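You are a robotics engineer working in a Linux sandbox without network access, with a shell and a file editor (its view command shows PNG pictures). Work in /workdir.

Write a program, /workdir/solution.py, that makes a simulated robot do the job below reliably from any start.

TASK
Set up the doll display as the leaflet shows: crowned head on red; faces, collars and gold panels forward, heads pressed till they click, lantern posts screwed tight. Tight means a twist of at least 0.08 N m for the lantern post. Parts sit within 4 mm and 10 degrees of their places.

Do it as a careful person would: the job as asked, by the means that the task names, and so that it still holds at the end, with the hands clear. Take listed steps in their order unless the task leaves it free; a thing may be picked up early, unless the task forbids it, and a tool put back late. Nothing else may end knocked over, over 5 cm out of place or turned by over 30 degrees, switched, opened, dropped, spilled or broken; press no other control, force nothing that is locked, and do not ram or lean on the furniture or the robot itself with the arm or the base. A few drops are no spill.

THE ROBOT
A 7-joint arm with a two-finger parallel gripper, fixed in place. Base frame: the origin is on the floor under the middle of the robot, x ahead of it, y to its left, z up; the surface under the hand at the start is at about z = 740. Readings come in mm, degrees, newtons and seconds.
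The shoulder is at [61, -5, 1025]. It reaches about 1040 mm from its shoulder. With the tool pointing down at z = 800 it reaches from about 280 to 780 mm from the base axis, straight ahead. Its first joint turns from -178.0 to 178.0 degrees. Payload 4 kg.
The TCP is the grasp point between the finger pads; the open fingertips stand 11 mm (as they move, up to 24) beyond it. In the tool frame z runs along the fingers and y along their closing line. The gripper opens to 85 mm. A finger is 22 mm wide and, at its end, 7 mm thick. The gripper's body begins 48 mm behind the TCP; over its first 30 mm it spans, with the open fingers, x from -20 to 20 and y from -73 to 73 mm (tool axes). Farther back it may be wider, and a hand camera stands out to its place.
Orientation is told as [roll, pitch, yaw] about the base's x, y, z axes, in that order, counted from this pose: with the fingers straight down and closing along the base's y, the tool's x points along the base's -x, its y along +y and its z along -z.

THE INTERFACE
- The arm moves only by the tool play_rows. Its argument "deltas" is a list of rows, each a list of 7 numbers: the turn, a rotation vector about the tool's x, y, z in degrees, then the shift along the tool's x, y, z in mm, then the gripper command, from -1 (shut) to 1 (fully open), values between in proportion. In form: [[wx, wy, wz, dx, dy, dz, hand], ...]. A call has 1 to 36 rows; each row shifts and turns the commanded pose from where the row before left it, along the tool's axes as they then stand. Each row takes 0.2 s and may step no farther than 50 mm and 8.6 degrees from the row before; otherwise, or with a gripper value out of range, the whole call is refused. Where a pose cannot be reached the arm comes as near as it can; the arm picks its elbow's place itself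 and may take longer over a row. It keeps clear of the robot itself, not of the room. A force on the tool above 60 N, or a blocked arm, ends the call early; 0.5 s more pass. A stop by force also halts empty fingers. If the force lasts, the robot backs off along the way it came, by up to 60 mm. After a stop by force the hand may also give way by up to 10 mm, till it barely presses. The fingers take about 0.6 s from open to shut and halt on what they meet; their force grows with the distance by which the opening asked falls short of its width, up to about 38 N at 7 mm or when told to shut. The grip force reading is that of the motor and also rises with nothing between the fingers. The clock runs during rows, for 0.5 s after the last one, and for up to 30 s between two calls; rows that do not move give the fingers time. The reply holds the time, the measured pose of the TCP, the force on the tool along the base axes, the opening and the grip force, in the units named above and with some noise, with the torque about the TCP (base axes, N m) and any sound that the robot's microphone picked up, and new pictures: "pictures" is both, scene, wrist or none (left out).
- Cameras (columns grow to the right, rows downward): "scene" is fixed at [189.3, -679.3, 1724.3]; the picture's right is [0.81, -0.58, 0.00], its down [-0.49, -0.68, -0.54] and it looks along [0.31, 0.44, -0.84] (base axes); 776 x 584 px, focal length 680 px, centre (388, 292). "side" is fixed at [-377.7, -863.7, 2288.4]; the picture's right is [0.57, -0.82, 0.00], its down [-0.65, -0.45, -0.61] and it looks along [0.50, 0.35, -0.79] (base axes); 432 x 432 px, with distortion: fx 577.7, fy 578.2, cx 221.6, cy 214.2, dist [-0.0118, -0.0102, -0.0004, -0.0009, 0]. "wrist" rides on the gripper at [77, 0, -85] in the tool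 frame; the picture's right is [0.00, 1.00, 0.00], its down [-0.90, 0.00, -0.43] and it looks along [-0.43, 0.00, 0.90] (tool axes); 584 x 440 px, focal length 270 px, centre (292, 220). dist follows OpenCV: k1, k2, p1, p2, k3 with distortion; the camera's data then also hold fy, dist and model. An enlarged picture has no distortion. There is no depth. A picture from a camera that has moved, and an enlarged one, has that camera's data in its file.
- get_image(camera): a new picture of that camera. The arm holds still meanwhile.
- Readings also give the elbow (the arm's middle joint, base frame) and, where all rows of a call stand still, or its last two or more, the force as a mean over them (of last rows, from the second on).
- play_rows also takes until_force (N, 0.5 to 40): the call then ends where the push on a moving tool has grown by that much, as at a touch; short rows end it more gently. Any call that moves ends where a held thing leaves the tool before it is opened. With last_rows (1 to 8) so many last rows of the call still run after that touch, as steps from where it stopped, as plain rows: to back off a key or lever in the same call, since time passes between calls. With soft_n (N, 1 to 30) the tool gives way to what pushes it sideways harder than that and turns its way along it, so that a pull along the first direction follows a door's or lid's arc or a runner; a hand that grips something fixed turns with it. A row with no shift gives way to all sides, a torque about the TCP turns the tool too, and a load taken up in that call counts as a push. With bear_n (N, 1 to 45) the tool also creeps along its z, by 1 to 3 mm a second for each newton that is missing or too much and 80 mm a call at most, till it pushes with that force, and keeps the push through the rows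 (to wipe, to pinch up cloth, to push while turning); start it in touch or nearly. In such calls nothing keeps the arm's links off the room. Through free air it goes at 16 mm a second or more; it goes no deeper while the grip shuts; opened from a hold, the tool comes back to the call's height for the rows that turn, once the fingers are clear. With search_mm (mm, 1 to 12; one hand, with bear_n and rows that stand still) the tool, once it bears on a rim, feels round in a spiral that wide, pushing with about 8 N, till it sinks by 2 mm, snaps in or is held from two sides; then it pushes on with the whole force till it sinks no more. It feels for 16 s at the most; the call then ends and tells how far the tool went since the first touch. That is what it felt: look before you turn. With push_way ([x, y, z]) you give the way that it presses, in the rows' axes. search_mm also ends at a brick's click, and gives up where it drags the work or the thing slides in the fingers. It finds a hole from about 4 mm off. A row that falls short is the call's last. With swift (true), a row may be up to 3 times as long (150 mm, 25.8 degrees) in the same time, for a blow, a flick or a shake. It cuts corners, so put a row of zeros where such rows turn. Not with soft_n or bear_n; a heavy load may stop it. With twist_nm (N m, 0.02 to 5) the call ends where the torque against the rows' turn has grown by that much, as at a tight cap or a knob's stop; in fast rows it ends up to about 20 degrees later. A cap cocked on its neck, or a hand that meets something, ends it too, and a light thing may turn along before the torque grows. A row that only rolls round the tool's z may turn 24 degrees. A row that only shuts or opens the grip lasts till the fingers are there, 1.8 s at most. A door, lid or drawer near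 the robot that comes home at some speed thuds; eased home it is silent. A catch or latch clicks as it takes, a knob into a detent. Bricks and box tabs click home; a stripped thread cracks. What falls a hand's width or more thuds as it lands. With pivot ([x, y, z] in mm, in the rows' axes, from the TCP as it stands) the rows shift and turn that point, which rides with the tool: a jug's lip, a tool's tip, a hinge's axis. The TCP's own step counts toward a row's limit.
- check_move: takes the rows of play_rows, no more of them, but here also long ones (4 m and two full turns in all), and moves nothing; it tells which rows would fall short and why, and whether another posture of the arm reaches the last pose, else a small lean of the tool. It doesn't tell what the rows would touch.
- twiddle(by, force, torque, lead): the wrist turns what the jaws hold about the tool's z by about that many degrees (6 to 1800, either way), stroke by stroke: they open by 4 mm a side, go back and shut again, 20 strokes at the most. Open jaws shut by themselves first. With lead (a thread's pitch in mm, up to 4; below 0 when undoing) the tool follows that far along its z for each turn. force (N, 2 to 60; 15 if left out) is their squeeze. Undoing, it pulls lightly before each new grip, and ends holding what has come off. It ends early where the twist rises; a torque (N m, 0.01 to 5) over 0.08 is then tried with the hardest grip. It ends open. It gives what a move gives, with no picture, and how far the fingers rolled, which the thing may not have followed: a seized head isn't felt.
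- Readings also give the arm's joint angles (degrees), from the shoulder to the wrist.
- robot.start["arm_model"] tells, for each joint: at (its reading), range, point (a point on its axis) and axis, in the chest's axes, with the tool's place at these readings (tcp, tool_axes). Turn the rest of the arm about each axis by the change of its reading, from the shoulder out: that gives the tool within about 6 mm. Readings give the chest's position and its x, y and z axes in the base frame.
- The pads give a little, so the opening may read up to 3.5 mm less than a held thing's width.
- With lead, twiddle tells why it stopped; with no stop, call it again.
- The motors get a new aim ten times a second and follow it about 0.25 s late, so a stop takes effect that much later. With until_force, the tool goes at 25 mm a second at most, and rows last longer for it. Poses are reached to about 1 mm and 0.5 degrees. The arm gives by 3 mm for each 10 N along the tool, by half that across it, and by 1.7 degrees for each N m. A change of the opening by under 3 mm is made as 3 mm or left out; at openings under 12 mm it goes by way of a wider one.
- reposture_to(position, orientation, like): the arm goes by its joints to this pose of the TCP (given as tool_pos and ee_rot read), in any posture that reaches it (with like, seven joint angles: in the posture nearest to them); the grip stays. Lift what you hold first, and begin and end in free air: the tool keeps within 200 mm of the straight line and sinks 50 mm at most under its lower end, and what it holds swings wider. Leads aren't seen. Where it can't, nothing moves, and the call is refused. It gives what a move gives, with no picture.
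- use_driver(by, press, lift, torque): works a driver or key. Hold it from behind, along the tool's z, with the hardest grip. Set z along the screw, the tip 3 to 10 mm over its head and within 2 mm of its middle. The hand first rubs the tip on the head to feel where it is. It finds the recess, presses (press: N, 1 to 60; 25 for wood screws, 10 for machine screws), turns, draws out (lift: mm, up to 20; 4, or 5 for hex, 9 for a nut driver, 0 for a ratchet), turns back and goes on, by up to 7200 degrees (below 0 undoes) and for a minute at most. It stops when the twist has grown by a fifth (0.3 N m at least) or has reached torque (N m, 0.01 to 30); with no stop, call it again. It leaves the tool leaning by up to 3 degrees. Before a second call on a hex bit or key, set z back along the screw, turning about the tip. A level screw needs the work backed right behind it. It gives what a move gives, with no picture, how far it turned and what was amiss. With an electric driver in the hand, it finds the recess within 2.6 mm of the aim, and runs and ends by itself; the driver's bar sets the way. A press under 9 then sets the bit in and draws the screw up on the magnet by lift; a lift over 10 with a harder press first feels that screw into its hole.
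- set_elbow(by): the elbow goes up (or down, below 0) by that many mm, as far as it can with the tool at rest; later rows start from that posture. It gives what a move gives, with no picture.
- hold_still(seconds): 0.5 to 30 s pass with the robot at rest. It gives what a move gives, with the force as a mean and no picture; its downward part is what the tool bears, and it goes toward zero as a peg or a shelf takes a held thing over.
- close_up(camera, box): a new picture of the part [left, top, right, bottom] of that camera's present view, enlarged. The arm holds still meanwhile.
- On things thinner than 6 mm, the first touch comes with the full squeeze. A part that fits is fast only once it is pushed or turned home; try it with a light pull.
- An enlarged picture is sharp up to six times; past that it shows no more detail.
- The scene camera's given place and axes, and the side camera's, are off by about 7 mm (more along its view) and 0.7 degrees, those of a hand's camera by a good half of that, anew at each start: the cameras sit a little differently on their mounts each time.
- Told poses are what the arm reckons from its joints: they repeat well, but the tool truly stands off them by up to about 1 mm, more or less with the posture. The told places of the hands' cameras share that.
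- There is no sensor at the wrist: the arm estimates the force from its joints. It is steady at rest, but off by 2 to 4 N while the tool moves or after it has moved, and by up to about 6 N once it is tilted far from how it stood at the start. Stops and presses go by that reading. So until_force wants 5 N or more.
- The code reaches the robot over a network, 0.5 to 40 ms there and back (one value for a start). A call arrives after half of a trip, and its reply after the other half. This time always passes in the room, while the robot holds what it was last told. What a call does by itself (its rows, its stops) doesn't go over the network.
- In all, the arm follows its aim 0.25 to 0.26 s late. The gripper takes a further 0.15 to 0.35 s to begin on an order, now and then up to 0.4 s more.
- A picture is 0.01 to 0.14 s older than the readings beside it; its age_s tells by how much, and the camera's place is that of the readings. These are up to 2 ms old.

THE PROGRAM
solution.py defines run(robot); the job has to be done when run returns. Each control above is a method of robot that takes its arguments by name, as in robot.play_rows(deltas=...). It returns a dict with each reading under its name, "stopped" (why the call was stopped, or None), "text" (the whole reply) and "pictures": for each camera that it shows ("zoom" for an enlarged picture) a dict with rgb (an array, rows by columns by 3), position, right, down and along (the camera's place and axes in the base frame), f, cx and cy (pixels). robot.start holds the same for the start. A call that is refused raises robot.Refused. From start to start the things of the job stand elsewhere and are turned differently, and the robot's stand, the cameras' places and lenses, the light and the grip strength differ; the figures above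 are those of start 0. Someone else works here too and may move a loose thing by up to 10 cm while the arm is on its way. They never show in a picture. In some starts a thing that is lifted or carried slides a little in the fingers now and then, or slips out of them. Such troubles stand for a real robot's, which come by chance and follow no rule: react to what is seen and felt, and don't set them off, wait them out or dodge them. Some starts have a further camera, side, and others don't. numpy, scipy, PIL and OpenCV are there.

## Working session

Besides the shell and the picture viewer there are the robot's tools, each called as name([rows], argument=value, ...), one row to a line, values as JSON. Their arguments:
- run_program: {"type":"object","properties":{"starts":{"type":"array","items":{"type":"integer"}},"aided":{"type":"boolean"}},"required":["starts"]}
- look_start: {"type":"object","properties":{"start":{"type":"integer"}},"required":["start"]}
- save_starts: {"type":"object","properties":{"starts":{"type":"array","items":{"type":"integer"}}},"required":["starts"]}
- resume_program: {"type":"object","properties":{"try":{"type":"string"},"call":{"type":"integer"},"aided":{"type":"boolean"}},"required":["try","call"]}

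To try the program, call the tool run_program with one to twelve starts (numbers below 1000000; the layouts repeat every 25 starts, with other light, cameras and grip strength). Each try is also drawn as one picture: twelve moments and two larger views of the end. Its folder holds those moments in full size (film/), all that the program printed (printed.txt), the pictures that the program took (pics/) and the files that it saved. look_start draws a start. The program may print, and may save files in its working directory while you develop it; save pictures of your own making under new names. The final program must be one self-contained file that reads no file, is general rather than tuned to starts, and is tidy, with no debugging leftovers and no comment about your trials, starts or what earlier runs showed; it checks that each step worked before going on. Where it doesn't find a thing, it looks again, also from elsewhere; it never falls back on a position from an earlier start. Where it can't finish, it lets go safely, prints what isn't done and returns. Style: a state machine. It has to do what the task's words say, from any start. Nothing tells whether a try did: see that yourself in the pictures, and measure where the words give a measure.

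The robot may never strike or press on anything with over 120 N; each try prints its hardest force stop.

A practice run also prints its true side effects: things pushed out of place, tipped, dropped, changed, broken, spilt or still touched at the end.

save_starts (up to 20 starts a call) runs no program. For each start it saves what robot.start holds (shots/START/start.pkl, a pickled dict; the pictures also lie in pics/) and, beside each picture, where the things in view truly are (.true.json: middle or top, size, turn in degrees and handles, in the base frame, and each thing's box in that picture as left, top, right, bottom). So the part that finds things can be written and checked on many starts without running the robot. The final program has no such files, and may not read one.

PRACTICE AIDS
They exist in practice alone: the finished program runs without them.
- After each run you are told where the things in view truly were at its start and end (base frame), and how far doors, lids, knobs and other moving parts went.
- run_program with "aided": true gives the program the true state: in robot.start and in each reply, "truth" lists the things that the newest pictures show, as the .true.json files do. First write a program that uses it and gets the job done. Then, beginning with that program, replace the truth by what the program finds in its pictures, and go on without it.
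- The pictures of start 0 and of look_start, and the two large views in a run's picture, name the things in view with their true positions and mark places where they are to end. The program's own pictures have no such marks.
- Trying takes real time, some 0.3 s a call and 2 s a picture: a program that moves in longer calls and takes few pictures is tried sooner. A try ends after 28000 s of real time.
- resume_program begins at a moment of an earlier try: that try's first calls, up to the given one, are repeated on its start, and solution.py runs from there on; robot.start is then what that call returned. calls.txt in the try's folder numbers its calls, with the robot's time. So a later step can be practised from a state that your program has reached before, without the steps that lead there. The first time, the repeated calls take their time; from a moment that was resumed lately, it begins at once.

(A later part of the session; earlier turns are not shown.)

```bash
cd /workdir && ls && ls runs | tail -20 && wc -l src/*.py
```

```text
__pycache__
dev
pics
runs
shots
solution.py
src
start0
tmp
023_start40
023_start44
023_start48
024_start3
025_start0
025_start27
025_start31
025_start39
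025_start44
025_start48
026_start48
027_start27
028_start32
028_start34
028_start36
028_start45
028_start46
028_start47
028_start49
028_start65
   269 src/a_geometry.py
   294 src/b_parts.py
   145 src/c_arm.py
   512 src/d_vision.py
   275 src/e_plan.py
   559 src/f_task.py
  2054 total
```

```bash
cd /workdir && cat src/f_task.py
```

```text
# ---------------------------------------------------------------------------- the job

TOUCH = 7.0             # the force, in N, that counts as a touch
TIGHT = 0.08            # the twist, in N m, at which a post counts as tight
THREAD = 1700.0         # the turn in which a post goes down its stud
MOST_TROUBLES = 9       # with one part, before the job is given up
MOST_STATES = 90        # likewise
# Where a part that has missed its holder is tried next: along the camera's view, and across it.
POKES = ((0, 0), (1.8, 0), (-1.8, 0), (0, 1.6), (0, -1.6), (3.6, 0), (-3.6, 0), (1.8, 1.8), (-1.8, -1.8), (1.8, -1.8), (-1.8, 1.8))
SLOT_POKES = (0, 0.9, -0.9, 1.8, -1.8, 2.7, -2.7)


@dataclass(eq=False)
class Job:
    kind: Kind
    seat: np.ndarray
    part: Thing = None
    placed: bool = False
    done: bool = False
    turned: float = 0
    troubles: int = 0
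    troubles_at_grip: int = 0
    states: int = 0

    @property
    def proud(self):
        """How far a post still stands above its seat."""
        return POST.proud * max(0.0, 1 - self.turned / THREAD) * (self.kind is POST)


class Builder:
    """The state machine. Each state is a method that returns the next one."""

    def __init__(self, robot):
        self.arm = Arm(robot)
        self.camera = Camera(self.arm)
        self.plinth, self.rack, self.block = Thing(PLINTH), Thing(RACK), Thing(BLOCK)
        self.fixtures = [self.plinth, self.rack, self.block, Thing(LEAFLET)]
        self.jobs = [Job(kind, seat) for kind, seat in LEAFLET_ORDER]
        self.parts = [Thing(job.kind) for job in self.jobs if job.kind is not PANEL]
        self.parts += [Thing(PANEL, slot, self.rack) for slot in RACK_SLOTS]
        self.job = self.jobs[0]
        self.table = self.transfer = self.goal = None
        self.last_seen, self.doubted, self.inspected = {}, set(), set()
        self.set_up = False

    def run(self):
        state = self.survey
        while state and self.job.troubles <= MOST_TROUBLES and self.job.states <= MOST_STATES:
            self.job.states += 1
            try:
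                state = state()
            except Exception as trouble:
                print(f"{self.job.kind.name}: {trouble}")
                self.job.troubles += 1
                state = self.recover
        if state:
            self.give_up()
        self.report()

    # ------------------------------------------------------------------------ what is known

    @property
    def things(self):
        return present(self.fixtures + self.parts)

    @property
    def others(self):
        return [thing for thing in self.things if thing is not self.job.part]

    @property
    def lost(self):
        return [thing for thing in self.fixtures + self.parts if thing.place is None]

    @property
    def holding(self):
        return self.job.part is not None and self.job.part.holder is self.arm

    def lose(self, thing):
        self.last_seen[thing] = Thing(thing.kind, thing.pose)
        thing.place = thing.holder = None

    def check_hold(self):
        if self.holding and self.arm.gap < self.transfer.grip.width - 6:
            self.lose(self.job.part)
            raise Trouble("it slipped out of the fingers")

    def roadmap(self):
        if self.holding:
            return Roadmap(Obstacles(self.others), self.arm.gap, Thing(self.job.kind, self.job.part.place))
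        return Roadmap(Obstacles(self.things), self.arm.opening)

    def travel(self, pose, opening=None):
        """Goes through free air to a pose; the fingers narrow as it sets out, or widen once it is there."""
        arm = self.arm
        arm.opening = min(arm.opening, opening or FULL_GAP)
        arrived = arm.follow(self.roadmap().route(arm.aim, pose), rest=1)
        self.check_hold()
        if not arrived:
            raise Trouble("the arm was stopped on its way")
        if opening and opening > arm.opening:
            arm.set_fingers(opening)
        arm.straighten()

    def view_from(self, poses):
        """A picture from the first of these poses that the arm can get to."""
        for pose in poses:
            if Obstacles(self.others).arm_room(pose, FULL_GAP) >= FREE:
                self.travel(pose, None if self.holding else FULL_GAP)
                return [self.camera.wide(self.things)]
        return []

    def look_round(self):
        """A picture from where the arm stands; the loose things that it shows to be gone count as lost."""
        view = self.camera.wide(self.things)
        for thing in self.things:
            if thing.holder is None and thing not in self.doubted and is_gone(thing, view, self.things):
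                print(f"the {thing.kind.name} has been moved")
                self.doubted.add(thing)
                self.lose(thing)
        return view

    def refresh(self, stand, view):
        """Brings the pose of the plinth, the rack or the block up to date, if the view shows it."""
        if stand and stand.known and sights(stand, [view], self.things, 1):
            if best_fit(stand, [view], self.things, [leeway(stand, 2, 1), leeway(stand, 30, 10)]) < FAIR:
                self.lose(stand)

    def find(self, views, usual):
        """Looks in the views for what is lost: first for the large things, last for the dark ones."""
        def rank(thing):
            return 0 if thing is self.plinth else 1 if thing in self.fixtures else 2 + (thing.kind.colour == "black")

        rack_lost = not self.rack.known
        for _, group in itertools.groupby(sorted(self.lost, key=rank), key=rank):
            discover(list(group), views, self.fixtures + self.parts, self.table, usual)
        if rack_lost and self.rack.known:
            spin(self.rack, views, self.things, 180)

    # ------------------------------------------------------------------------ finding things

    def survey(self):
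        """Looks over the whole table, and calibrates the camera on the plinth."""
        arm = self.arm
        arm.go(raised(arm.aim, max(0, 1110 - arm.aim[2, 3])))
        bearing = np.clip(heading(arm.pose[:3, 3] - SHOULDER), -45, 75)
        arm.reposture(shift(*SHOULDER[:2]) @ turn("z", bearing) @ tool_at((480, 0, 1110), 180, 20))
        views = [view for pose in survey_poses(-5.0 * self.job.troubles) for view in self.view_from([pose])]
        self.table, self.plinth.place = table_outline(views), None
        discover([self.plinth], views, self.fixtures, self.table)
        if not self.plinth.known:
            raise Trouble("the plinth was not found")
        self.adjust_camera(views, 0)
        self.find(views, usual=True)
        for turn_by, tilts in ((-85, (10, 20, 30, 40)), (85, (10, 20, 30, 40)), (0, (35, 20))):
            views += self.view_from(viewpoints(self.plinth.pose[:3, 3], 290, turn_by, tilts))
        self.adjust_camera(views, 3)
        self.find(views, usual=True)
        self.set_up = True
        self.jobs[-3:] = sorted(self.jobs[-3:], key=lambda job: job.seat[0, 3] * apply(inverse(self.plinth.pose), SHOULDER)[0])
        return self.search if self.lost else self.choose

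    def adjust_camera(self, views, least):
        self.camera.mount, self.plinth.pose = calibrate(self.plinth, views, least)
        for view in views:
            view.set_mount(self.camera.mount)

    def search(self):
        """Looks for lost things: from several sides where they were last, then all over the table."""
        places = [seen.centre * [1, 1, 0] + TABLE_Z * UP for seen in self.last_seen.values()]
        rounds = [[viewpoints(place, distance, turn_by, tilts) for place in places]
                  for distance, turn_by, tilts in ((340, 0, (10, 20, 30)), (340, 70, (10, 25, 35)), (420, -70, (10, 25, 35)))]
        rounds.append([[pose] for pose in survey_poses(12 - 3 * self.job.troubles)])
        views = []
        for stations in rounds:
            if self.lost and stations:
                views += [view for poses in stations for view in self.view_from(poses)]
                self.find(views, usual=False)
        self.last_seen.clear()
        return self.choose

    # ------------------------------------------------------------------------ taking a part

    def choose(self):
        """Takes up the leaflet's next part; of several like ones, the farthest."""
        job = next((job for job in self.jobs if not job.done), None)
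        if job is None:
            return self.inspect
        self.job = job
        if job.part is None:
            taken = [other.part for other in self.jobs]
            job.part = max((part for part in self.parts if part.kind is job.kind and part not in taken),
                           key=lambda part: np.linalg.norm(part.centre - SHOULDER) if part.known else 0)
        if not (job.part.known and self.plinth.known):
            raise Trouble("it or the plinth was not found")
        return self.verify if job.placed else self.plan

    def stopovers(self):
        """Holders with poses where the part can be set down, to be taken anew."""
        part, kind = self.job.part, self.job.kind
        stand, seats = (self.rack, RACK_SLOTS) if kind is PANEL else (self.block, BLOCK_HOLES)
        if kind in (PANEL, *HEADS, *TREES) and stand.known:
            filled = [rider.place[:2, 3] for rider in riders_of(stand, self.things)]
            seats = [seat for seat in seats if all(np.linalg.norm(seat[:2, 3] - place) > 20 for place in filled)]
            yield stand, [stand.pose @ seat @ turn("z", yaw) for seat in seats for yaw in range(0, 360, 180 if kind is PANEL else 30)]
        places = free_spots(part.centre, self.others, self.table)
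        for rest in sorted(kind.rests[:4], key=lean):
            if lean(rest) < 135:
                yield None, [shift(*place) @ turn("z", yaw) @ rest for place in places for yaw in range(0, 360, 30)]

    def plan(self):
        """Plans the part's way to its seat; failing that, to a stopover, if possible one that leads there.
        A grasp that has failed three times is given up at a stopover."""
        job, part, kind, others = self.job, self.job.part, self.job.kind, self.others
        seats, held = alike(kind, self.plinth.pose @ job.seat), self.transfer.grip if self.holding else None

        def best(goals, least):
            return next(transfers(part, goals, others, held, least, job.troubles - 1), None)

        def options(least):
            if not held or job.troubles < job.troubles_at_grip + 3:
                yield self.plinth, best(seats, least)
            fallbacks = []
            for holder, poses in self.stopovers():
                for _ in range(6):
                    if not poses or not (transfer := best(poses, least)):
                        break
                    if next(transfers(Thing(kind, transfer.goal), seats, others), None):
                        yield holder, transfer
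                    fallbacks += [(holder, transfer)] * (holder is None)
                    poses = [pose for pose in poses if max(mismatch(kind, pose, transfer.goal)) > 40]
            yield from fallbacks
            yield self.plinth, best(seats, least)

        for least in (0.1,) if held else (NEAR, 0.1):
            for holder, transfer in options(least):
                if transfer:
                    self.transfer, self.goal = transfer, Thing(kind, transfer.goal)
                    self.goal.hand_over(holder)
                    return self.carry if held else self.approach
        raise Trouble("there is no room to grasp it")

    def approach(self):
        """Goes above the part and looks at it closely."""
        part, expected = self.job.part, self.job.part.pose
        self.travel(raised(expected @ self.transfer.grasp, APPROACH), self.transfer.gaps[0])
        view = self.look_round()
        self.refresh(part.holder, view)
        if not self.last_seen:
            self.identify(part, view)
        if self.last_seen:
            return self.search
        part.pose = matched(part.kind.period, part.pose, expected)
        distance, angle = mismatch(part.kind, part.pose, expected)
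        return self.plan if distance > 2.5 or angle > 4 else self.grip

    def identify(self, part, view):
        """Finds a part's exact pose and which way its front is turned; of a head, also whether it is the right one."""
        others = self.others
        if part.holder is None:
            best_fit(part, [view], others, [leeway(part, 2, 4), leeway(part, 8, 15)])
        close = self.camera.zoom(view, part)
        if pinpoint(part, close, others) < FAIR:
            self.lose(part)
        elif part.kind in HEADS and is_crowned(part, close, others) == (part.kind is CAPPED_HEAD):
            other = next(other for other in self.parts if other.kind in HEADS and other is not part)
            if other.holder is not self.plinth:
                part.holder, part.place, other.holder, other.place = other.holder, other.place, part.holder, part.place
                raise Trouble("it was the other head")

    def reach_down(self, tool):
        """Lowers the open fingers round a part."""
        self.arm.settle(raised(tool, 24), stride=30)
        if not self.arm.go(tool, stride=5, until_force=TOUCH + 2) and self.arm.pose[2, 3] > tool[2, 3] + 2.5:
            raise Trouble("the fingers met something on their way down")

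    def pinch(self, width):
        """Shuts the fingers; opens them again unless they close on something of this width."""
        opening = self.arm.opening
        self.arm.set_fingers(0)
        if not -4.5 < self.arm.gap - width < 2.5:
            self.arm.set_fingers(opening)
            raise Trouble("the fingers did not close on it as they should")

    def grip(self):
        """Takes the part, which the pads centre and square between them, and lifts it."""
        arm, part, grasp = self.arm, self.job.part, self.transfer.grasp
        self.reach_down(part.pose @ grasp)
        self.pinch(self.transfer.grip.width)
        missed = difference(inverse(arm.pose) @ part.pose @ grasp, np.eye(4))
        part.holder, part.place = arm, motion(missed * [1, 0, 1, 0, 1, 0]) @ inverse(grasp)
        self.job.troubles_at_grip = self.job.troubles
        arm.go(raised(arm.aim, APPROACH), stride=25)
        self.check_hold()
        return self.carry

    # ------------------------------------------------------------------------ setting it in

    @property
    def lead(self):
        """How far above its goal the part meets what is to hold it."""
        return {None: 0, self.rack: 22, self.block: 15}.get(self.goal.holder, self.job.kind.lead)

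    def tool_for(self, pose):
        return pose @ inverse(self.job.part.place)

    def height(self):
        return self.job.part.pose[2, 3] - self.goal.pose[2, 3]

    def is_free(self, tool):
        return np.isfinite(strain(tool)) and self.roadmap().room(tool) > NEAR

    def carry(self):
        """Brings the part above its goal, and looks where the holder is and how the part lies in the fingers.
        A panel is held a little forward, where it stands out from its black slot."""
        part, holder, grip = self.job.part, self.goal.holder, self.transfer.grip
        hover, forward = (self.tool_for(raised(self.goal.pose, self.lead + HOVER) @ shift(0, y)) for y in (0, -20))
        self.travel(forward if part.kind is PANEL and self.is_free(forward) else hover)
        view = self.look_round()
        self.refresh(holder, view)
        if self.last_seen:
            return self.search
        quality = fit_held(part, self.camera.zoom(view, part), self.things, grip)
        self.check_hold()
        if quality < FAIR:
            raise Trouble("it could not be made out in the fingers")
        change = np.abs(difference(self.tool_for(self.goal.pose), self.transfer.goal @ self.transfer.grasp))
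        if change[:3].max() > 6 or change[3:].max() > 7:
            return self.plan
        return self.slot_in if part.kind is PANEL and holder else self.insert

    def lower(self, home):
        """Lowers the part by touch. True if it comes within this height of its goal."""
        for force in (TOUCH, TOUCH, TOUCH + 5):
            self.arm.go(raised(self.arm.aim, -self.height() - 3), stride=2.5, until_force=force)
            self.check_hold()
            if self.height() < home or abs(self.height() - self.lead) < 1.5:
                break
        return self.height() < home

    def insert(self):
        """Sets the part in, and tries nearby where it lands on the rim."""
        arm, kind, final = self.arm, self.job.kind, self.goal.holder is self.plinth
        arm.clicked, along = False, self.goal.pose[:3, 3] - (arm.pose @ self.camera.mount)[:3, 3]
        for poke in POKES:
            goal = shift(*apply(turn("z", heading(along)), (*poke, 0))) @ self.goal.pose
            arm.settle(raised(self.tool_for(goal), self.lead + 3), stride=10)
            if self.lower(kind.proud * final + 2.5):
                return self.press if kind in HEADS and final else self.release
            stuck = self.height() < self.lead - 2.5
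            arm.go(raised(arm.aim, self.lead + 3 - self.height()), stride=10)
            if stuck:
                break
        raise Trouble("it did not go into its place")

    def slot_in(self):
        """Dips a corner of the leaning panel into its slot, slides it to the slot's end and rights it there.
        Held by its faces, the panel is slid on till it swivels in the fingers; that takes up any error in its swing."""
        arm, part, grip = self.arm, self.job.part, self.transfer.grip

        def tool(angle, inward, depth, across=0.0):
            side = np.sign(angle)
            edge = side * PANEL.shape.bounds[1, 0]
            rim = self.goal.pose @ shift(edge - side * inward, across, self.lead)
            return self.tool_for(rim @ turn("y", angle) @ shift(-edge, 0, -depth))

        def leans():
            for angle in (15, 11, 8, 5):
                yield from sorted((angle, -angle), key=lambda angle: awkwardness(tool(angle, 6, 0)))

        angle = next((angle for angle in leans() if self.is_free(tool(angle, 6, -7)) and self.is_free(tool(angle, -6, -7))), None)
        if angle is None:
            raise Trouble("there is no room to lean it")
        depth, swivel = min(5, 0.7 * abs(angle)), 2.2 * np.sign(angle) * (grip is PANEL.grips[0])
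        for across in SLOT_POKES:
            arm.settle(tool(angle, 6, -7, across), stride=10)
            dipped = arm.go(tool(angle, 6, depth, across), stride=2.5, until_force=TOUCH)
            self.check_hold()
            if dipped:
                part.place = part.place @ shift(0, 0, grip.height) @ turn("y", swivel) @ shift(0, 0, -grip.height)
                arm.follow([tool(share * (angle + swivel), -1.3, depth, across) for share in (1, 0.7, 0.4, 0.01)], stride=3, sweep=2)
                if self.lower(6):
                    return self.release
                break
        arm.go(raised(arm.aim, HOVER + depth), stride=10)
        raise Trouble("it did not go into its place")

    def press(self):
        """Presses a head till it clicks."""
        for force in (18, 24, 30):
            if not self.arm.clicked:
                self.arm.go(raised(self.arm.aim, -12), stride=1.5, until_force=force)
                self.arm.go(raised(self.arm.aim, 1.5))
        if not self.arm.clicked:
            raise Trouble("it did not click")
        return self.release

    def release(self):
        job, goal = self.job, self.goal
        job.placed, job.turned = goal.holder is self.plinth, 0
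        job.part.holder, job.part.place = goal.holder, raised(goal.place, job.proud * job.placed)
        self.arm.set_fingers(self.transfer.gaps[1])
        self.arm.go(raised(self.arm.aim, APPROACH), stride=20)
        return self.verify if job.placed else self.plan

    def is_seated(self, job, close):
        """Whether a job's part shows in its place, where a head may face any way; None if it does not show.
        If it is off its place, that is noted."""
        part, kind, period = job.part, job.kind, job.kind.period * (job.kind not in HEADS)
        seat = part.pose = matched(period, self.plinth.pose @ raised(job.seat, job.proud), part.pose)
        if kind is PANEL:
            quality = best_fit(part, [close], self.things, [(1, 1.5, 1, 2, 1, 1), (8, 1.5, 5, 2, 7, 1)], raised(seat, 60))
        else:
            quality = fit(part, [close], self.things, (1.5, 1.5, 2, 2, 2, 4 * (kind.period > 0)))
        seat = matched(period, seat, part.pose)
        distance, angle = mismatch(kind, part.pose, seat)
        if quality >= FAIR and (distance > (5.5 if kind is PANEL else 3.5) or angle > 8):
            return False
        part.pose = seat
        return True if quality >= FAIR else None

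    def verify(self):
        """Looks whether the part sits in its place: from where the hand is, and from the front if that leaves a doubt."""
        job, part, seated = self.job, self.job.part, None
        if job.kind not in (*HEADS, PANEL):
            view = self.camera.wide(self.things)
            fit(self.plinth, [view], self.things, leeway(self.plinth, 2, 1))
            seated = self.is_seated(job, self.camera.zoom(view, part))
        for distance, spins in ((250, (0, 60, -60, 120, -120)), (300, (30, -30, 90, -90))):
            for view in () if seated else self.view_from(front_views(Thing(job.kind, job.seat, self.plinth), distance, spins)):
                self.refresh(self.plinth, view)
                if self.last_seen:
                    return self.search
                close = self.camera.zoom(view, part)
                if job.kind in HEADS:
                    spin(part, [close], self.things)
                seated = self.is_seated(job, close)
        job.placed = bool(seated)
        if seated is None:
            self.lose(part)
        if not seated:
            raise Trouble("it does not sit in its place")
        self.doubted.clear()
        if job.kind is POST:
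            return self.screw
        if job.kind in HEADS and abs(twist_between(part.place, job.seat)) > 5.5:
            return self.turn_head
        job.done = True
        return self.choose

    def turn_head(self):
        """Turns a head that has clicked in toward the front, by as much as one grasp allows."""
        arm, head = self.arm, self.job.part
        amiss = twist_between(head.place, self.job.seat)
        goals = ([head.pose @ turn("z", np.clip(amiss, -most, most))] for most in (60, 30, 15))
        transfer = next((transfer for goal in goals for transfer in transfers(head, goal, self.others)), None)
        if transfer is None:
            raise Trouble("there is no room to turn it")
        self.travel(raised(head.pose @ transfer.grasp, APPROACH), transfer.gaps[0])
        self.reach_down(head.pose @ transfer.grasp)
        self.pinch(transfer.grip.width)
        arm.go(transfer.goal @ transfer.grasp, sweep=4)
        head.pose = transfer.goal
        arm.set_fingers(transfer.gaps[1])
        arm.go(raised(arm.aim, APPROACH), stride=20)
        return self.verify

    def screw(self):
        """Turns a post down by its cup, stroke by stroke, till it holds against the fingers."""
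        arm, job, post, grip = self.arm, self.job, self.job.part, POST.grips[0]
        pitch, yaws = plan_strokes(post, self.others)
        grasp = grip.tool(yaws[0], pitch)
        self.travel(raised(post.pose @ grasp, APPROACH), grip.width + SLACK)
        self.refresh(self.plinth, self.look_round())
        if self.last_seen:
            return self.search
        start = raised(post.pose @ grasp, POST.proud / 2 - job.proud)
        angles, sweep = (yaws[0] - yaws[1:], 8.4) if pitch else (yaws[0] - yaws[:0:-3][::-1], 23.0)

        def roll(angles, rest=0):
            """Turns the hand about the post, and tells the twist that it then feels."""
            if not arm.follow([arm.aim @ inverse(grasp) @ turn("z", angle) @ grasp for angle in angles], sweep=sweep, rest=rest):
                raise Trouble("the hand was stopped as it turned")
            return arm.twist(post.centre)

        def holds():
            """Compares the twist in a short stroke with that on the way back. Single readings scatter too much to tell."""
            held = np.mean([roll([-4], rest=2) for _ in range(7)])
            arm.set_fingers(grip.width + SLACK)
            return held - np.mean([roll([4], rest=2) for _ in range(7)]) > TIGHT

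        self.reach_down(start)
        for _ in range(int(THREAD / angles[-1]) + 6):
            self.pinch(grip.width)
            if job.turned > THREAD:
                if holds():
                    post.place, job.done = job.seat, True
                    arm.go(raised(start, APPROACH), stride=20)
                    return self.choose
                self.pinch(grip.width)
            roll(-angles)
            arm.set_fingers(grip.width + SLACK)
            roll(angles)
            arm.settle(start)
            job.turned += angles[-1]
        raise Trouble("it did not get tight")

    # ------------------------------------------------------------------------ troubles, and the end

    def recover(self):
        """Rises clear, and takes the job up again from what is known."""
        if not self.set_up:
            return self.survey
        self.check_hold()
        if not self.holding and self.arm.opening == 0:
            self.arm.set_fingers(self.arm.gap + SLACK)
        self.arm.straighten()
        if self.roadmap().room(self.arm.aim) < FREE and np.isfinite(strain(raised(self.arm.aim, 30))):
            self.arm.go(raised(self.arm.aim, 30), stride=15)
        needed = self.plinth.known and (self.job.part is None or self.job.part.known)
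        return self.choose if needed and not self.last_seen else self.search

    def inspect(self):
        """Looks at the topmost parts of the finished display once more; one that is in doubt is verified anew."""
        for view in self.view_from(front_views(self.plinth, 400, (0, 60, -60))):
            self.refresh(self.plinth, view)
            for job in self.jobs:
                if job.kind in (*HEADS, GLOBE, *TREES, PANEL) and job not in self.inspected and self.plinth.known:
                    self.inspected.add(job)
                    if not self.is_seated(job, self.camera.zoom(view, job.part)):
                        self.job, job.done = job, False
                        return self.verify
        return None

    def give_up(self):
        """Sets down what the hand holds."""
        try:
            if self.holding:
                spot = free_spots(self.job.part.centre, self.others, self.table)[0]
                self.travel(shift(*spot + 90 * UP - self.job.part.centre) @ self.arm.aim)
        except (Trouble, self.arm.robot.Refused) as trouble:
            print(trouble)
        try:
            if self.holding:
                self.arm.go(raised(self.arm.aim, TABLE_Z - self.job.part.centre[2]), stride=4, until_force=TOUCH)
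                self.arm.set_fingers(self.transfer.gaps[0])
            self.arm.go(raised(self.arm.aim, 80), stride=20)
        except (Trouble, self.arm.robot.Refused) as trouble:
            print(trouble)

    def report(self):
        undone = [job.kind.name for job in self.jobs if not job.done]
        print("Not done: " + ", ".join(undone) if undone else "The display is set up.")


def run(robot):
    Builder(robot).run()
```

```bash
cd /workdir && cat src/a_geometry.py src/c_arm.py
```

```text
"""Sets up the doll display as the leaflet shows.

All parts are found by fitting their models to pictures of the hand camera.
Lengths are in mm and angles in degrees; a pose is a 4 x 4 matrix in the base frame.
"""
import itertools
from dataclasses import dataclass

import cv2
import numpy as np
from scipy import ndimage
from scipy.optimize import least_squares
from scipy.sparse.csgraph import dijkstra
from scipy.spatial import KDTree
from scipy.spatial.distance import cdist
from scipy.spatial.transform import Rotation

TABLE_Z = 740.0
UP = np.array([0.0, 0.0, 1.0])


# ---------------------------------------------------------------------------- poses

def turn(axis, degrees):
    """The pose that turns about a coordinate axis; or the poses of many such turns."""
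    c, s = np.cos(np.radians(degrees)), np.sin(np.radians(degrees))
    i, j = {"x": (1, 2), "y": (2, 0), "z": (0, 1)}[axis]
    pose = np.eye(4) + np.zeros(np.shape(c) + (1, 1))
    pose[..., i, i], pose[..., i, j], pose[..., j, i], pose[..., j, j] = c, -s, s, c
    return pose


def shift(x, y=0.0, z=0.0):
    pose = np.eye(4)
    pose[:3, 3] = x, y, z
    return pose


def motion(step):
    """The pose of a shift (step[:3]) and a rotation vector (step[3:]); or the poses of many such steps."""
    step = np.asarray(step, float)
    pose = np.tile(np.eye(4), step.shape[:-1] + (1, 1))
    pose[..., :3, :3] = Rotation.from_rotvec(step[..., 3:], degrees=True).as_matrix()
    pose[..., :3, 3] = step[..., :3]
    return pose


def nudged(pose, step):
    """The pose shifted along, and turned in place about, the base axes."""
    out = pose.copy()
    out[:3, :3] = motion(step)[:3, :3] @ pose[:3, :3]
    out[:3, 3] += step[:3]
    return out


def difference(pose, origin):
    """The step with which nudged() takes origin to pose."""
    rotation = Rotation.from_matrix(pose[:3, :3] @ origin[:3, :3].T)
    return np.r_[pose[:3, 3] - origin[:3, 3], rotation.as_rotvec(degrees=True)]


def inverse(pose):
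    return np.linalg.inv(pose)


def apply(pose, points):
    return np.asarray(points, float) @ pose[:3, :3].T + pose[:3, 3]


def unit(vectors):
    return vectors / np.maximum(np.linalg.norm(vectors, axis=-1, keepdims=True), 1e-9)


def angle_between(a, b):
    return np.degrees(np.arccos(np.clip(unit(a) @ unit(b), -1, 1)))


def heading(vector):
    return np.degrees(np.arctan2(*np.asarray(vector).T[1::-1])).T


def lean(pose):
    return angle_between(pose[..., :3, 2], UP)


def wrap(degrees, period=360.0):
    return (degrees + period / 2) % period - period / 2


# ---------------------------------------------------------------------------- solids

def outline(corners, spacing=2.0, closed=True):
    """Points along a polygon, clear of its corners, and their tangents."""
    corners = np.asarray(corners, float)
    ends = np.roll(corners, -1, axis=0)
    points, tangents = [], []
    for a, b in list(zip(corners, ends))[:None if closed else -1]:
        count = int(np.clip(np.linalg.norm(b - a) / spacing, 5, 40))
        points.append(a + np.outer(np.arange(1, count + 1) / (count + 1), b - a))
        tangents.append(np.tile(unit(b - a), (count, 1)))
    return np.vstack(points), np.vstack(tangents)


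def rectangle(width, depth, pose):
    return outline(apply(pose, [(x * width / 2, y * depth / 2, 0) for x, y in ((-1, -1), (1, -1), (1, 1), (-1, 1))]))


def circle(radius, pose):
    angles = np.linspace(0, 2 * np.pi, int(np.clip(4 * radius, 24, 60)), endpoint=False)
    spokes = np.c_[np.cos(angles), np.sin(angles), 0 * angles]
    return apply(pose, radius * spokes), np.cross(UP, spokes) @ pose[:3, :3].T


class Box:
    """A block that stands on the origin of its pose."""

    def __init__(self, size, material, pose=np.eye(4), crisp=True):
        self.half = np.asarray(size, float) / 2
        self.material, self.crisp = material, crisp
        self.pose = pose @ shift(0, 0, self.half[2])
        self.local = inverse(self.pose)
        self.centre, self.radius = self.pose[:3, 3], np.linalg.norm(self.half)
        self.corners = self.half * np.array(list(itertools.product((-1, 1), repeat=3)))

    def contains(self, points):
        return (np.abs(apply(self.local, points)) < self.half - 0.3).all(axis=-1)

    def surface(self, spacing):
        """Rows of point, normal and area; and the material of each row."""
        rows = []
        for k in range(3):
            i, j = (k + 1) % 3, (k + 2) % 3
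            counts = np.ceil(2 * self.half / spacing).astype(int)
            u, v = np.meshgrid(*[((np.arange(counts[n]) + 0.5) / counts[n] * 2 - 1) * self.half[n] for n in (i, j)])
            for side in (-1, 1):
                face = np.zeros((u.size, 7))
                face[:, i], face[:, j], face[:, k], face[:, 3 + k] = u.ravel(), v.ravel(), side * self.half[k], side
                face[:, 6] = 4 * self.half[i] * self.half[j] / u.size
                rows.append(face)
        rows = np.vstack(rows)
        rows[:, :3], rows[:, 3:6] = apply(self.pose, rows[:, :3]), rows[:, 3:6] @ self.pose[:3, :3].T
        return rows, [self.material] * len(rows)

    def edges(self, eye):
        x, y, z = self.half
        lines = [rectangle(2 * x, 2 * y, self.pose @ shift(0, 0, h)) for h in (-z, z)]
        return lines + [outline(apply(self.pose, [(i, j, -z), (i, j, z)]), closed=False) for i in (-x, x) for j in (-y, y)]


class Lathe:
    """A solid of revolution. Each row of its profile, from the bottom up, is a radius, a height
    and the material of the band that begins there."""

    def __init__(self, profile, pose=np.eye(4), crisp=True):
        self.corners = np.array([row[:2] for row in profile], float)
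        self.materials = [row[2] for row in profile[:-1]]
        self.pose, self.local, self.crisp = pose, inverse(pose), crisp
        along = unit(np.diff(self.corners, axis=0))
        self.normals = np.c_[along[:, 1], -along[:, 0]]
        low, high = self.corners[:, 1].min(), self.corners[:, 1].max()
        self.centre = apply(pose, [0, 0, (low + high) / 2])
        self.radius = np.hypot(self.corners[:, 0].max(), (high - low) / 2)
        self.rim = self.bands(2.0)

    def contains(self, points):
        local = apply(self.local, points)
        return np.hypot(local[..., 0], local[..., 1]) + 0.3 < np.interp(
            local[..., 2], self.corners[:, 1] + np.linspace(0.3, -0.3, len(self.corners)) * (self.corners[:, 0] == 0),
            self.corners[:, 0], left=0, right=0)

    def bands(self, spacing):
        """Rows of radius, height, normal (two columns), length and band along the profile."""
        rows = []
        for k, (a, b) in enumerate(zip(self.corners, self.corners[1:])):
            length = np.linalg.norm(b - a)
            count = int(np.ceil(length / spacing))
            rows += [[*(a + (b - a) * (n + 0.5) / count), *self.normals[k], length / count, k] for n in range(count)]
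        return np.array(rows)

    def surface(self, spacing):
        rows, materials = [], []
        for r, z, out, up, length, band in self.bands(spacing):
            count = int(np.ceil(2 * np.pi * r / spacing))
            angles = (np.arange(count) + z) * 2 * np.pi / count
            c, s, one = np.cos(angles), np.sin(angles), np.ones(count)
            rows.append(np.c_[r * c, r * s, z * one, out * c, out * s, up * one, 2 * np.pi * r * length / count * one])
            materials += [self.materials[int(band)]] * count
        rows = np.vstack(rows)
        rows[:, :3], rows[:, 3:6] = apply(self.pose, rows[:, :3]), rows[:, 3:6] @ self.pose[:3, :3].T
        return rows, materials

    def edges(self, eye):
        """The sharp rings, and the limb as it is seen from the eye."""
        sharp = np.sum(self.normals[1:] * self.normals[:-1], axis=1) < 0.9
        lines = [circle(r, self.pose @ shift(0, 0, z)) for r, z in self.corners[1:-1][sharp]]
        eye = apply(self.local, eye)
        angles = np.linspace(0, 2 * np.pi, 61)[:, None]
        r, z, out, up = self.rim[:, :4].T
        c, s, one = np.cos(angles), np.sin(angles), np.ones_like(angles)
        grid = np.stack([r * c, r * s, z * one, out * c, out * s, up * one], axis=-1)
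        facing = np.sum(grid[..., 3:] * (eye - grid[..., :3]), axis=-1)
        smooth = np.sum(self.rim[1:, 2:4] * self.rim[:-1, 2:4], axis=1) >= 0.9
        for a, b, allowed in ((np.s_[:-1], np.s_[1:], True), (np.s_[:, :-1], np.s_[:, 1:], smooth)):
            crossing = (facing[a] * facing[b] < 0) & allowed
            share = (facing[a][crossing] / (facing[a] - facing[b])[crossing])[:, None]
            limb = grid[a][crossing] * (1 - share) + grid[b][crossing] * share
            tangents = unit(np.cross(limb[:, 3:], eye - limb[:, :3]))
            lines.append((apply(self.pose, limb[:, :3]), tangents @ self.pose[:3, :3].T))
        return lines


def rod(radius, height, material, pose=np.eye(4), chamfer=0.01, crisp=True):
    return Lathe([(0, 0, material), (radius, 0, material), (radius, height - chamfer, material),
                  (radius - chamfer, height, material), (0, height, material)], pose, crisp)


def arc(radius, half_height, centre, low, high, material, count=14):
    """The profile of a spheroid between two heights."""
    angles = np.linspace(*np.arcsin(np.clip((np.array([low, high]) - centre) / half_height, -1, 1)), count + 1)
    return [(round(radius * np.cos(a), 6), centre + half_height * np.sin(a), material) for a in angles]


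def hidden(solids, points, eye):
    """Which points have one of the solids between them and the eye."""
    behind = np.zeros(len(points), bool)
    rays, lengths = unit(eye - points), np.linalg.norm(eye - points, axis=1)
    for solid in solids:
        nearest = np.sum((solid.centre - points) * rays, axis=1)
        miss = np.linalg.norm(points + nearest[:, None] * rays - solid.centre, axis=1)
        near = ~behind & (miss < solid.radius) & (nearest > -solid.radius)
        if near.any():
            first = np.maximum(nearest[near] - solid.radius, 0.8)
            last = np.minimum(nearest[near] + solid.radius, lengths[near])
            steps = first[:, None] + np.outer(last - first, np.linspace(0, 1, 40) ** 1.3)
            behind[near] = solid.contains(points[near, None] + steps[..., None] * rays[near, None]).any(axis=1)
    return behind


class Shape:
    """A rigid thing: solids, printed or cut lines (marks), and a paint that overrides materials."""

    def __init__(self, solids, marks=(), paint=None):
        self.solids, self.marks, self.paint = solids, list(marks), paint
        self.sampled = {}
        points = self.surface(4.0)[0]
        self.bounds = np.array([points.min(axis=0), points.max(axis=0)])
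        self.centre = self.bounds.mean(axis=0)
        self.radius = np.linalg.norm(points - self.centre, axis=1).max()
        self.hull = points[np.unique((points @ np.array(list(itertools.product(range(-2, 3), repeat=3))).T).argmax(axis=0))]

    def edges(self, eye):
        """The points and tangents of the edges that show from the eye."""
        lines = self.marks + [line for solid in self.solids if solid.crisp for line in solid.edges(eye)]
        points, tangents = (np.vstack(column) for column in zip(*lines))
        shown = ~hidden(self.solids, points, eye)
        return points[shown], tangents[shown]

    def surface(self, spacing):
        """Points, normals, areas and materials of the outer surface."""
        if spacing not in self.sampled:
            patches = [solid.surface(spacing) for solid in self.solids]
            rows = np.vstack([patch[0] for patch in patches])
            materials = np.array(sum((patch[1] for patch in patches), []), object)
            outer = ~np.any([solid.contains(rows[:, :3] + 0.8 * rows[:, 3:6]) for solid in self.solids], axis=0)
            rows, materials = rows[outer], materials[outer]
            if self.paint:
                self.paint(*rows[:, :3].T, materials)
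            self.sampled[spacing] = rows[:, :3], rows[:, 3:6], rows[:, 6], materials
        return self.sampled[spacing]


# ---------------------------------------------------------------------------- the arm
# A posture holds the joints 1, 2, 4, 5, 6 and 7, with the elbow in the arm's upright plane.

SHOULDER = np.array([60.0, 0.0, 1024.7])
UPPER_ARM, FOREARM, WRIST = 420.8, 314.3, 309.5
LIMITS = np.array([[-110, 0, 11, -125, 14, -172], [130, 110, 138, 125, 110, 172]], float)
FULL_GAP = 85.0
FOREARM_BOX = np.array([[(-48, 0, -FOREARM), (48, 48, 0)]])
FLIP = turn("y", 180)
CAMERA = shift(77, 0, -85) @ turn("y", -25.52) @ turn("z", 90)


class Trouble(Exception):
    """A step did not go as it should."""


def tool_at(point, yaw, pitch=0.0):
    """The tool's pose; with a positive pitch the fingers swing toward the camera's side."""
    return shift(*point) @ turn("z", yaw) @ turn("y", pitch) @ FLIP


def raised(pose, height):
    return shift(0, 0, height) @ pose


def posture(pose):
    """The posture that gives this pose of the tool, or comes nearest to it; or those of many poses."""
    wrist = pose[..., :3, 3] - WRIST * pose[..., :3, 2] - SHOULDER
    span = np.clip(np.linalg.norm(wrist, axis=-1), UPPER_ARM - FOREARM + 1, UPPER_ARM + FOREARM - 1e-3)
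    swing = heading(wrist)
    elbow = np.degrees(np.arccos((span ** 2 - UPPER_ARM ** 2 - FOREARM ** 2) / (2 * UPPER_ARM * FOREARM)))
    lift = np.degrees(np.arctan2(np.hypot(wrist[..., 0], wrist[..., 1]), wrist[..., 2])
                      - np.arccos((UPPER_ARM ** 2 + span ** 2 - FOREARM ** 2) / (2 * UPPER_ARM * span)))
    hand = turn("y", -lift - elbow) @ turn("z", -swing) @ pose
    return np.stack([swing, lift, elbow, -heading(hand[..., 2]), lean(hand), -heading(hand[..., 2, :2] * [1, -1])], axis=-1)


def forearm_pose(q):
    return shift(*SHOULDER) @ turn("z", q[0]) @ turn("y", q[1]) @ shift(0, 0, UPPER_ARM) @ turn("y", q[2]) @ shift(0, 0, FOREARM)


def tool_pose(q):
    return forearm_pose(q) @ turn("z", -q[3]) @ turn("y", q[4]) @ turn("z", 180 - q[5]) @ shift(0, 0, WRIST)


def strain(pose):
    """How near a pose comes to the joints' limits; infinite beyond them."""
    share = np.abs(2 * (posture(pose) - LIMITS[0]) / (LIMITS[1] - LIMITS[0]) - 1)
    return np.where(share.max(axis=-1) > 1, np.inf, np.sum(share[..., 2:] ** 4 + 1.5 * share[..., 2:] ** 16, axis=-1))


def fingertip(gap):
    """How far the fingertips stand beyond the TCP."""
    return np.sqrt(57.15 ** 2 - (37.6 - (FULL_GAP - gap) / 2) ** 2) - 32


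def hand_boxes(gap):
    """The hand as boxes (low and high corner) in the tool's frame; all are mirrored in y."""
    y, z = gap / 2, fingertip(gap)
    return np.array([[(-11, y, z - 38), (11, y + 7.5, z)],
                     [(-13, y + 4, z - 38), (13, y + 14, z - 9)],
                     [(-20, y + 2, z - 58), (20, y + 33, z - 37)],
                     [(-22, 0, -105), (22, 62 + gap / 6, z - 52)],
                     [(-64, 0, -140), (46, 44, -78)],
                     [(46, 0, -125), (106, 20, -74)],
                     [(40, 0, -205), (92, 53, -130)],
                     [(-58, 0, -370), (58, 58, -130)]], float)


class Arm:
    """Moves the robot by poses, and keeps its latest readings."""

    def __init__(self, robot):
        self.robot, self.opening, self.clicked = robot, FULL_GAP, False
        self.read(robot.start)
        self.aim = self.pose

    def read(self, reply):
        self.reply, self.gap, self.joints = reply, reply["finger_gap"], np.array(reply["joint angles"])
        self.clicked |= any(sound in str(reply.get("heard")) for sound in ("snap", "click"))
        self.pose = shift(*reply["tool_pos"])
        self.pose[:3, :3] = Rotation.from_euler("xyz", reply["ee_rot"], degrees=True).as_matrix() @ FLIP[:3, :3]

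    def follow(self, path, stride=48.0, sweep=8.4, rest=0, **options):
        """Goes straight from pose to pose. False if a force or a twist ended the move early."""
        rows, at, hand = [], self.aim, float(2 * self.opening / FULL_GAP - 1)
        for pose in path:
            step = difference(pose, at)
            count = int(max(np.linalg.norm(step[:3]) / stride, np.linalg.norm(step[3:]) / sweep)) + 1
            for _ in range(count):
                local = step.reshape(2, 3)[::-1] @ at[:3, :3] / count
                rows.append(local.ravel().tolist() + [hand])
                at = nudged(at, step / count)
        rows += [[0.0] * 6 + [hand]] * rest
        for first in range(0, len(rows), 36):
            self.read(self.robot.play_rows(deltas=rows[first:first + 36], **options))
            short = any(key.startswith("out of reach") for key in self.reply)
            if short or self.reply["stopped"]:
                self.aim = self.pose
                if short:
                    raise Trouble("a pose was out of reach")
                return False
        # The robot does not tell its commanded pose, so the one kept here is drawn toward the readings.
        self.aim = nudged(at, (1.0 if "bear_n" in options else 0.25) * difference(self.pose, at))
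        return True

    def go(self, pose, **options):
        return self.follow([pose], **options)

    def settle(self, pose, **options):
        """Goes to a pose, and corrects what it misses it by."""
        self.go(pose, **options)
        if np.abs(difference(self.pose, pose)).max() > 0.5:
            self.aim = self.pose
            self.go(pose)

    def set_fingers(self, gap, rest=1):
        self.opening = min(gap, FULL_GAP)
        self.follow([], rest=rest)

    def twist(self, point):
        """The torque on the tool about the vertical through a point."""
        return (self.reply["torque"] + np.cross(self.pose[:3, 3] - point, self.reply["contact_force"]) / 1000)[2]

    def straighten(self):
        """Brings the elbow back into the arm's upright plane."""
        if np.abs(self.joints[4:] - posture(self.pose)[3:]).max() > 22:
            self.read(self.robot.set_elbow(by=200))
            self.aim = self.pose

    def picture(self, box=None):
        """A picture of the hand camera, or an enlarged part of one."""
        reply = self.robot.get_image(camera="wrist") if box is None else self.robot.close_up(camera="wrist", box=box)
        if "tool_pos" in reply:
            self.read(reply)
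        return reply["pictures"]["wrist" if box is None else "zoom"]

    def reposture(self, pose):
        """Goes to a pose by the joints, into its plain posture."""
        orientation = Rotation.from_matrix((pose @ FLIP)[:3, :3]).as_euler("xyz", degrees=True)
        self.read(self.robot.reposture_to(position=pose[:3, 3].tolist(), orientation=orientation.tolist(),
                                          like=np.insert(posture(pose), 2, 0).tolist()))
        self.aim = self.pose
```

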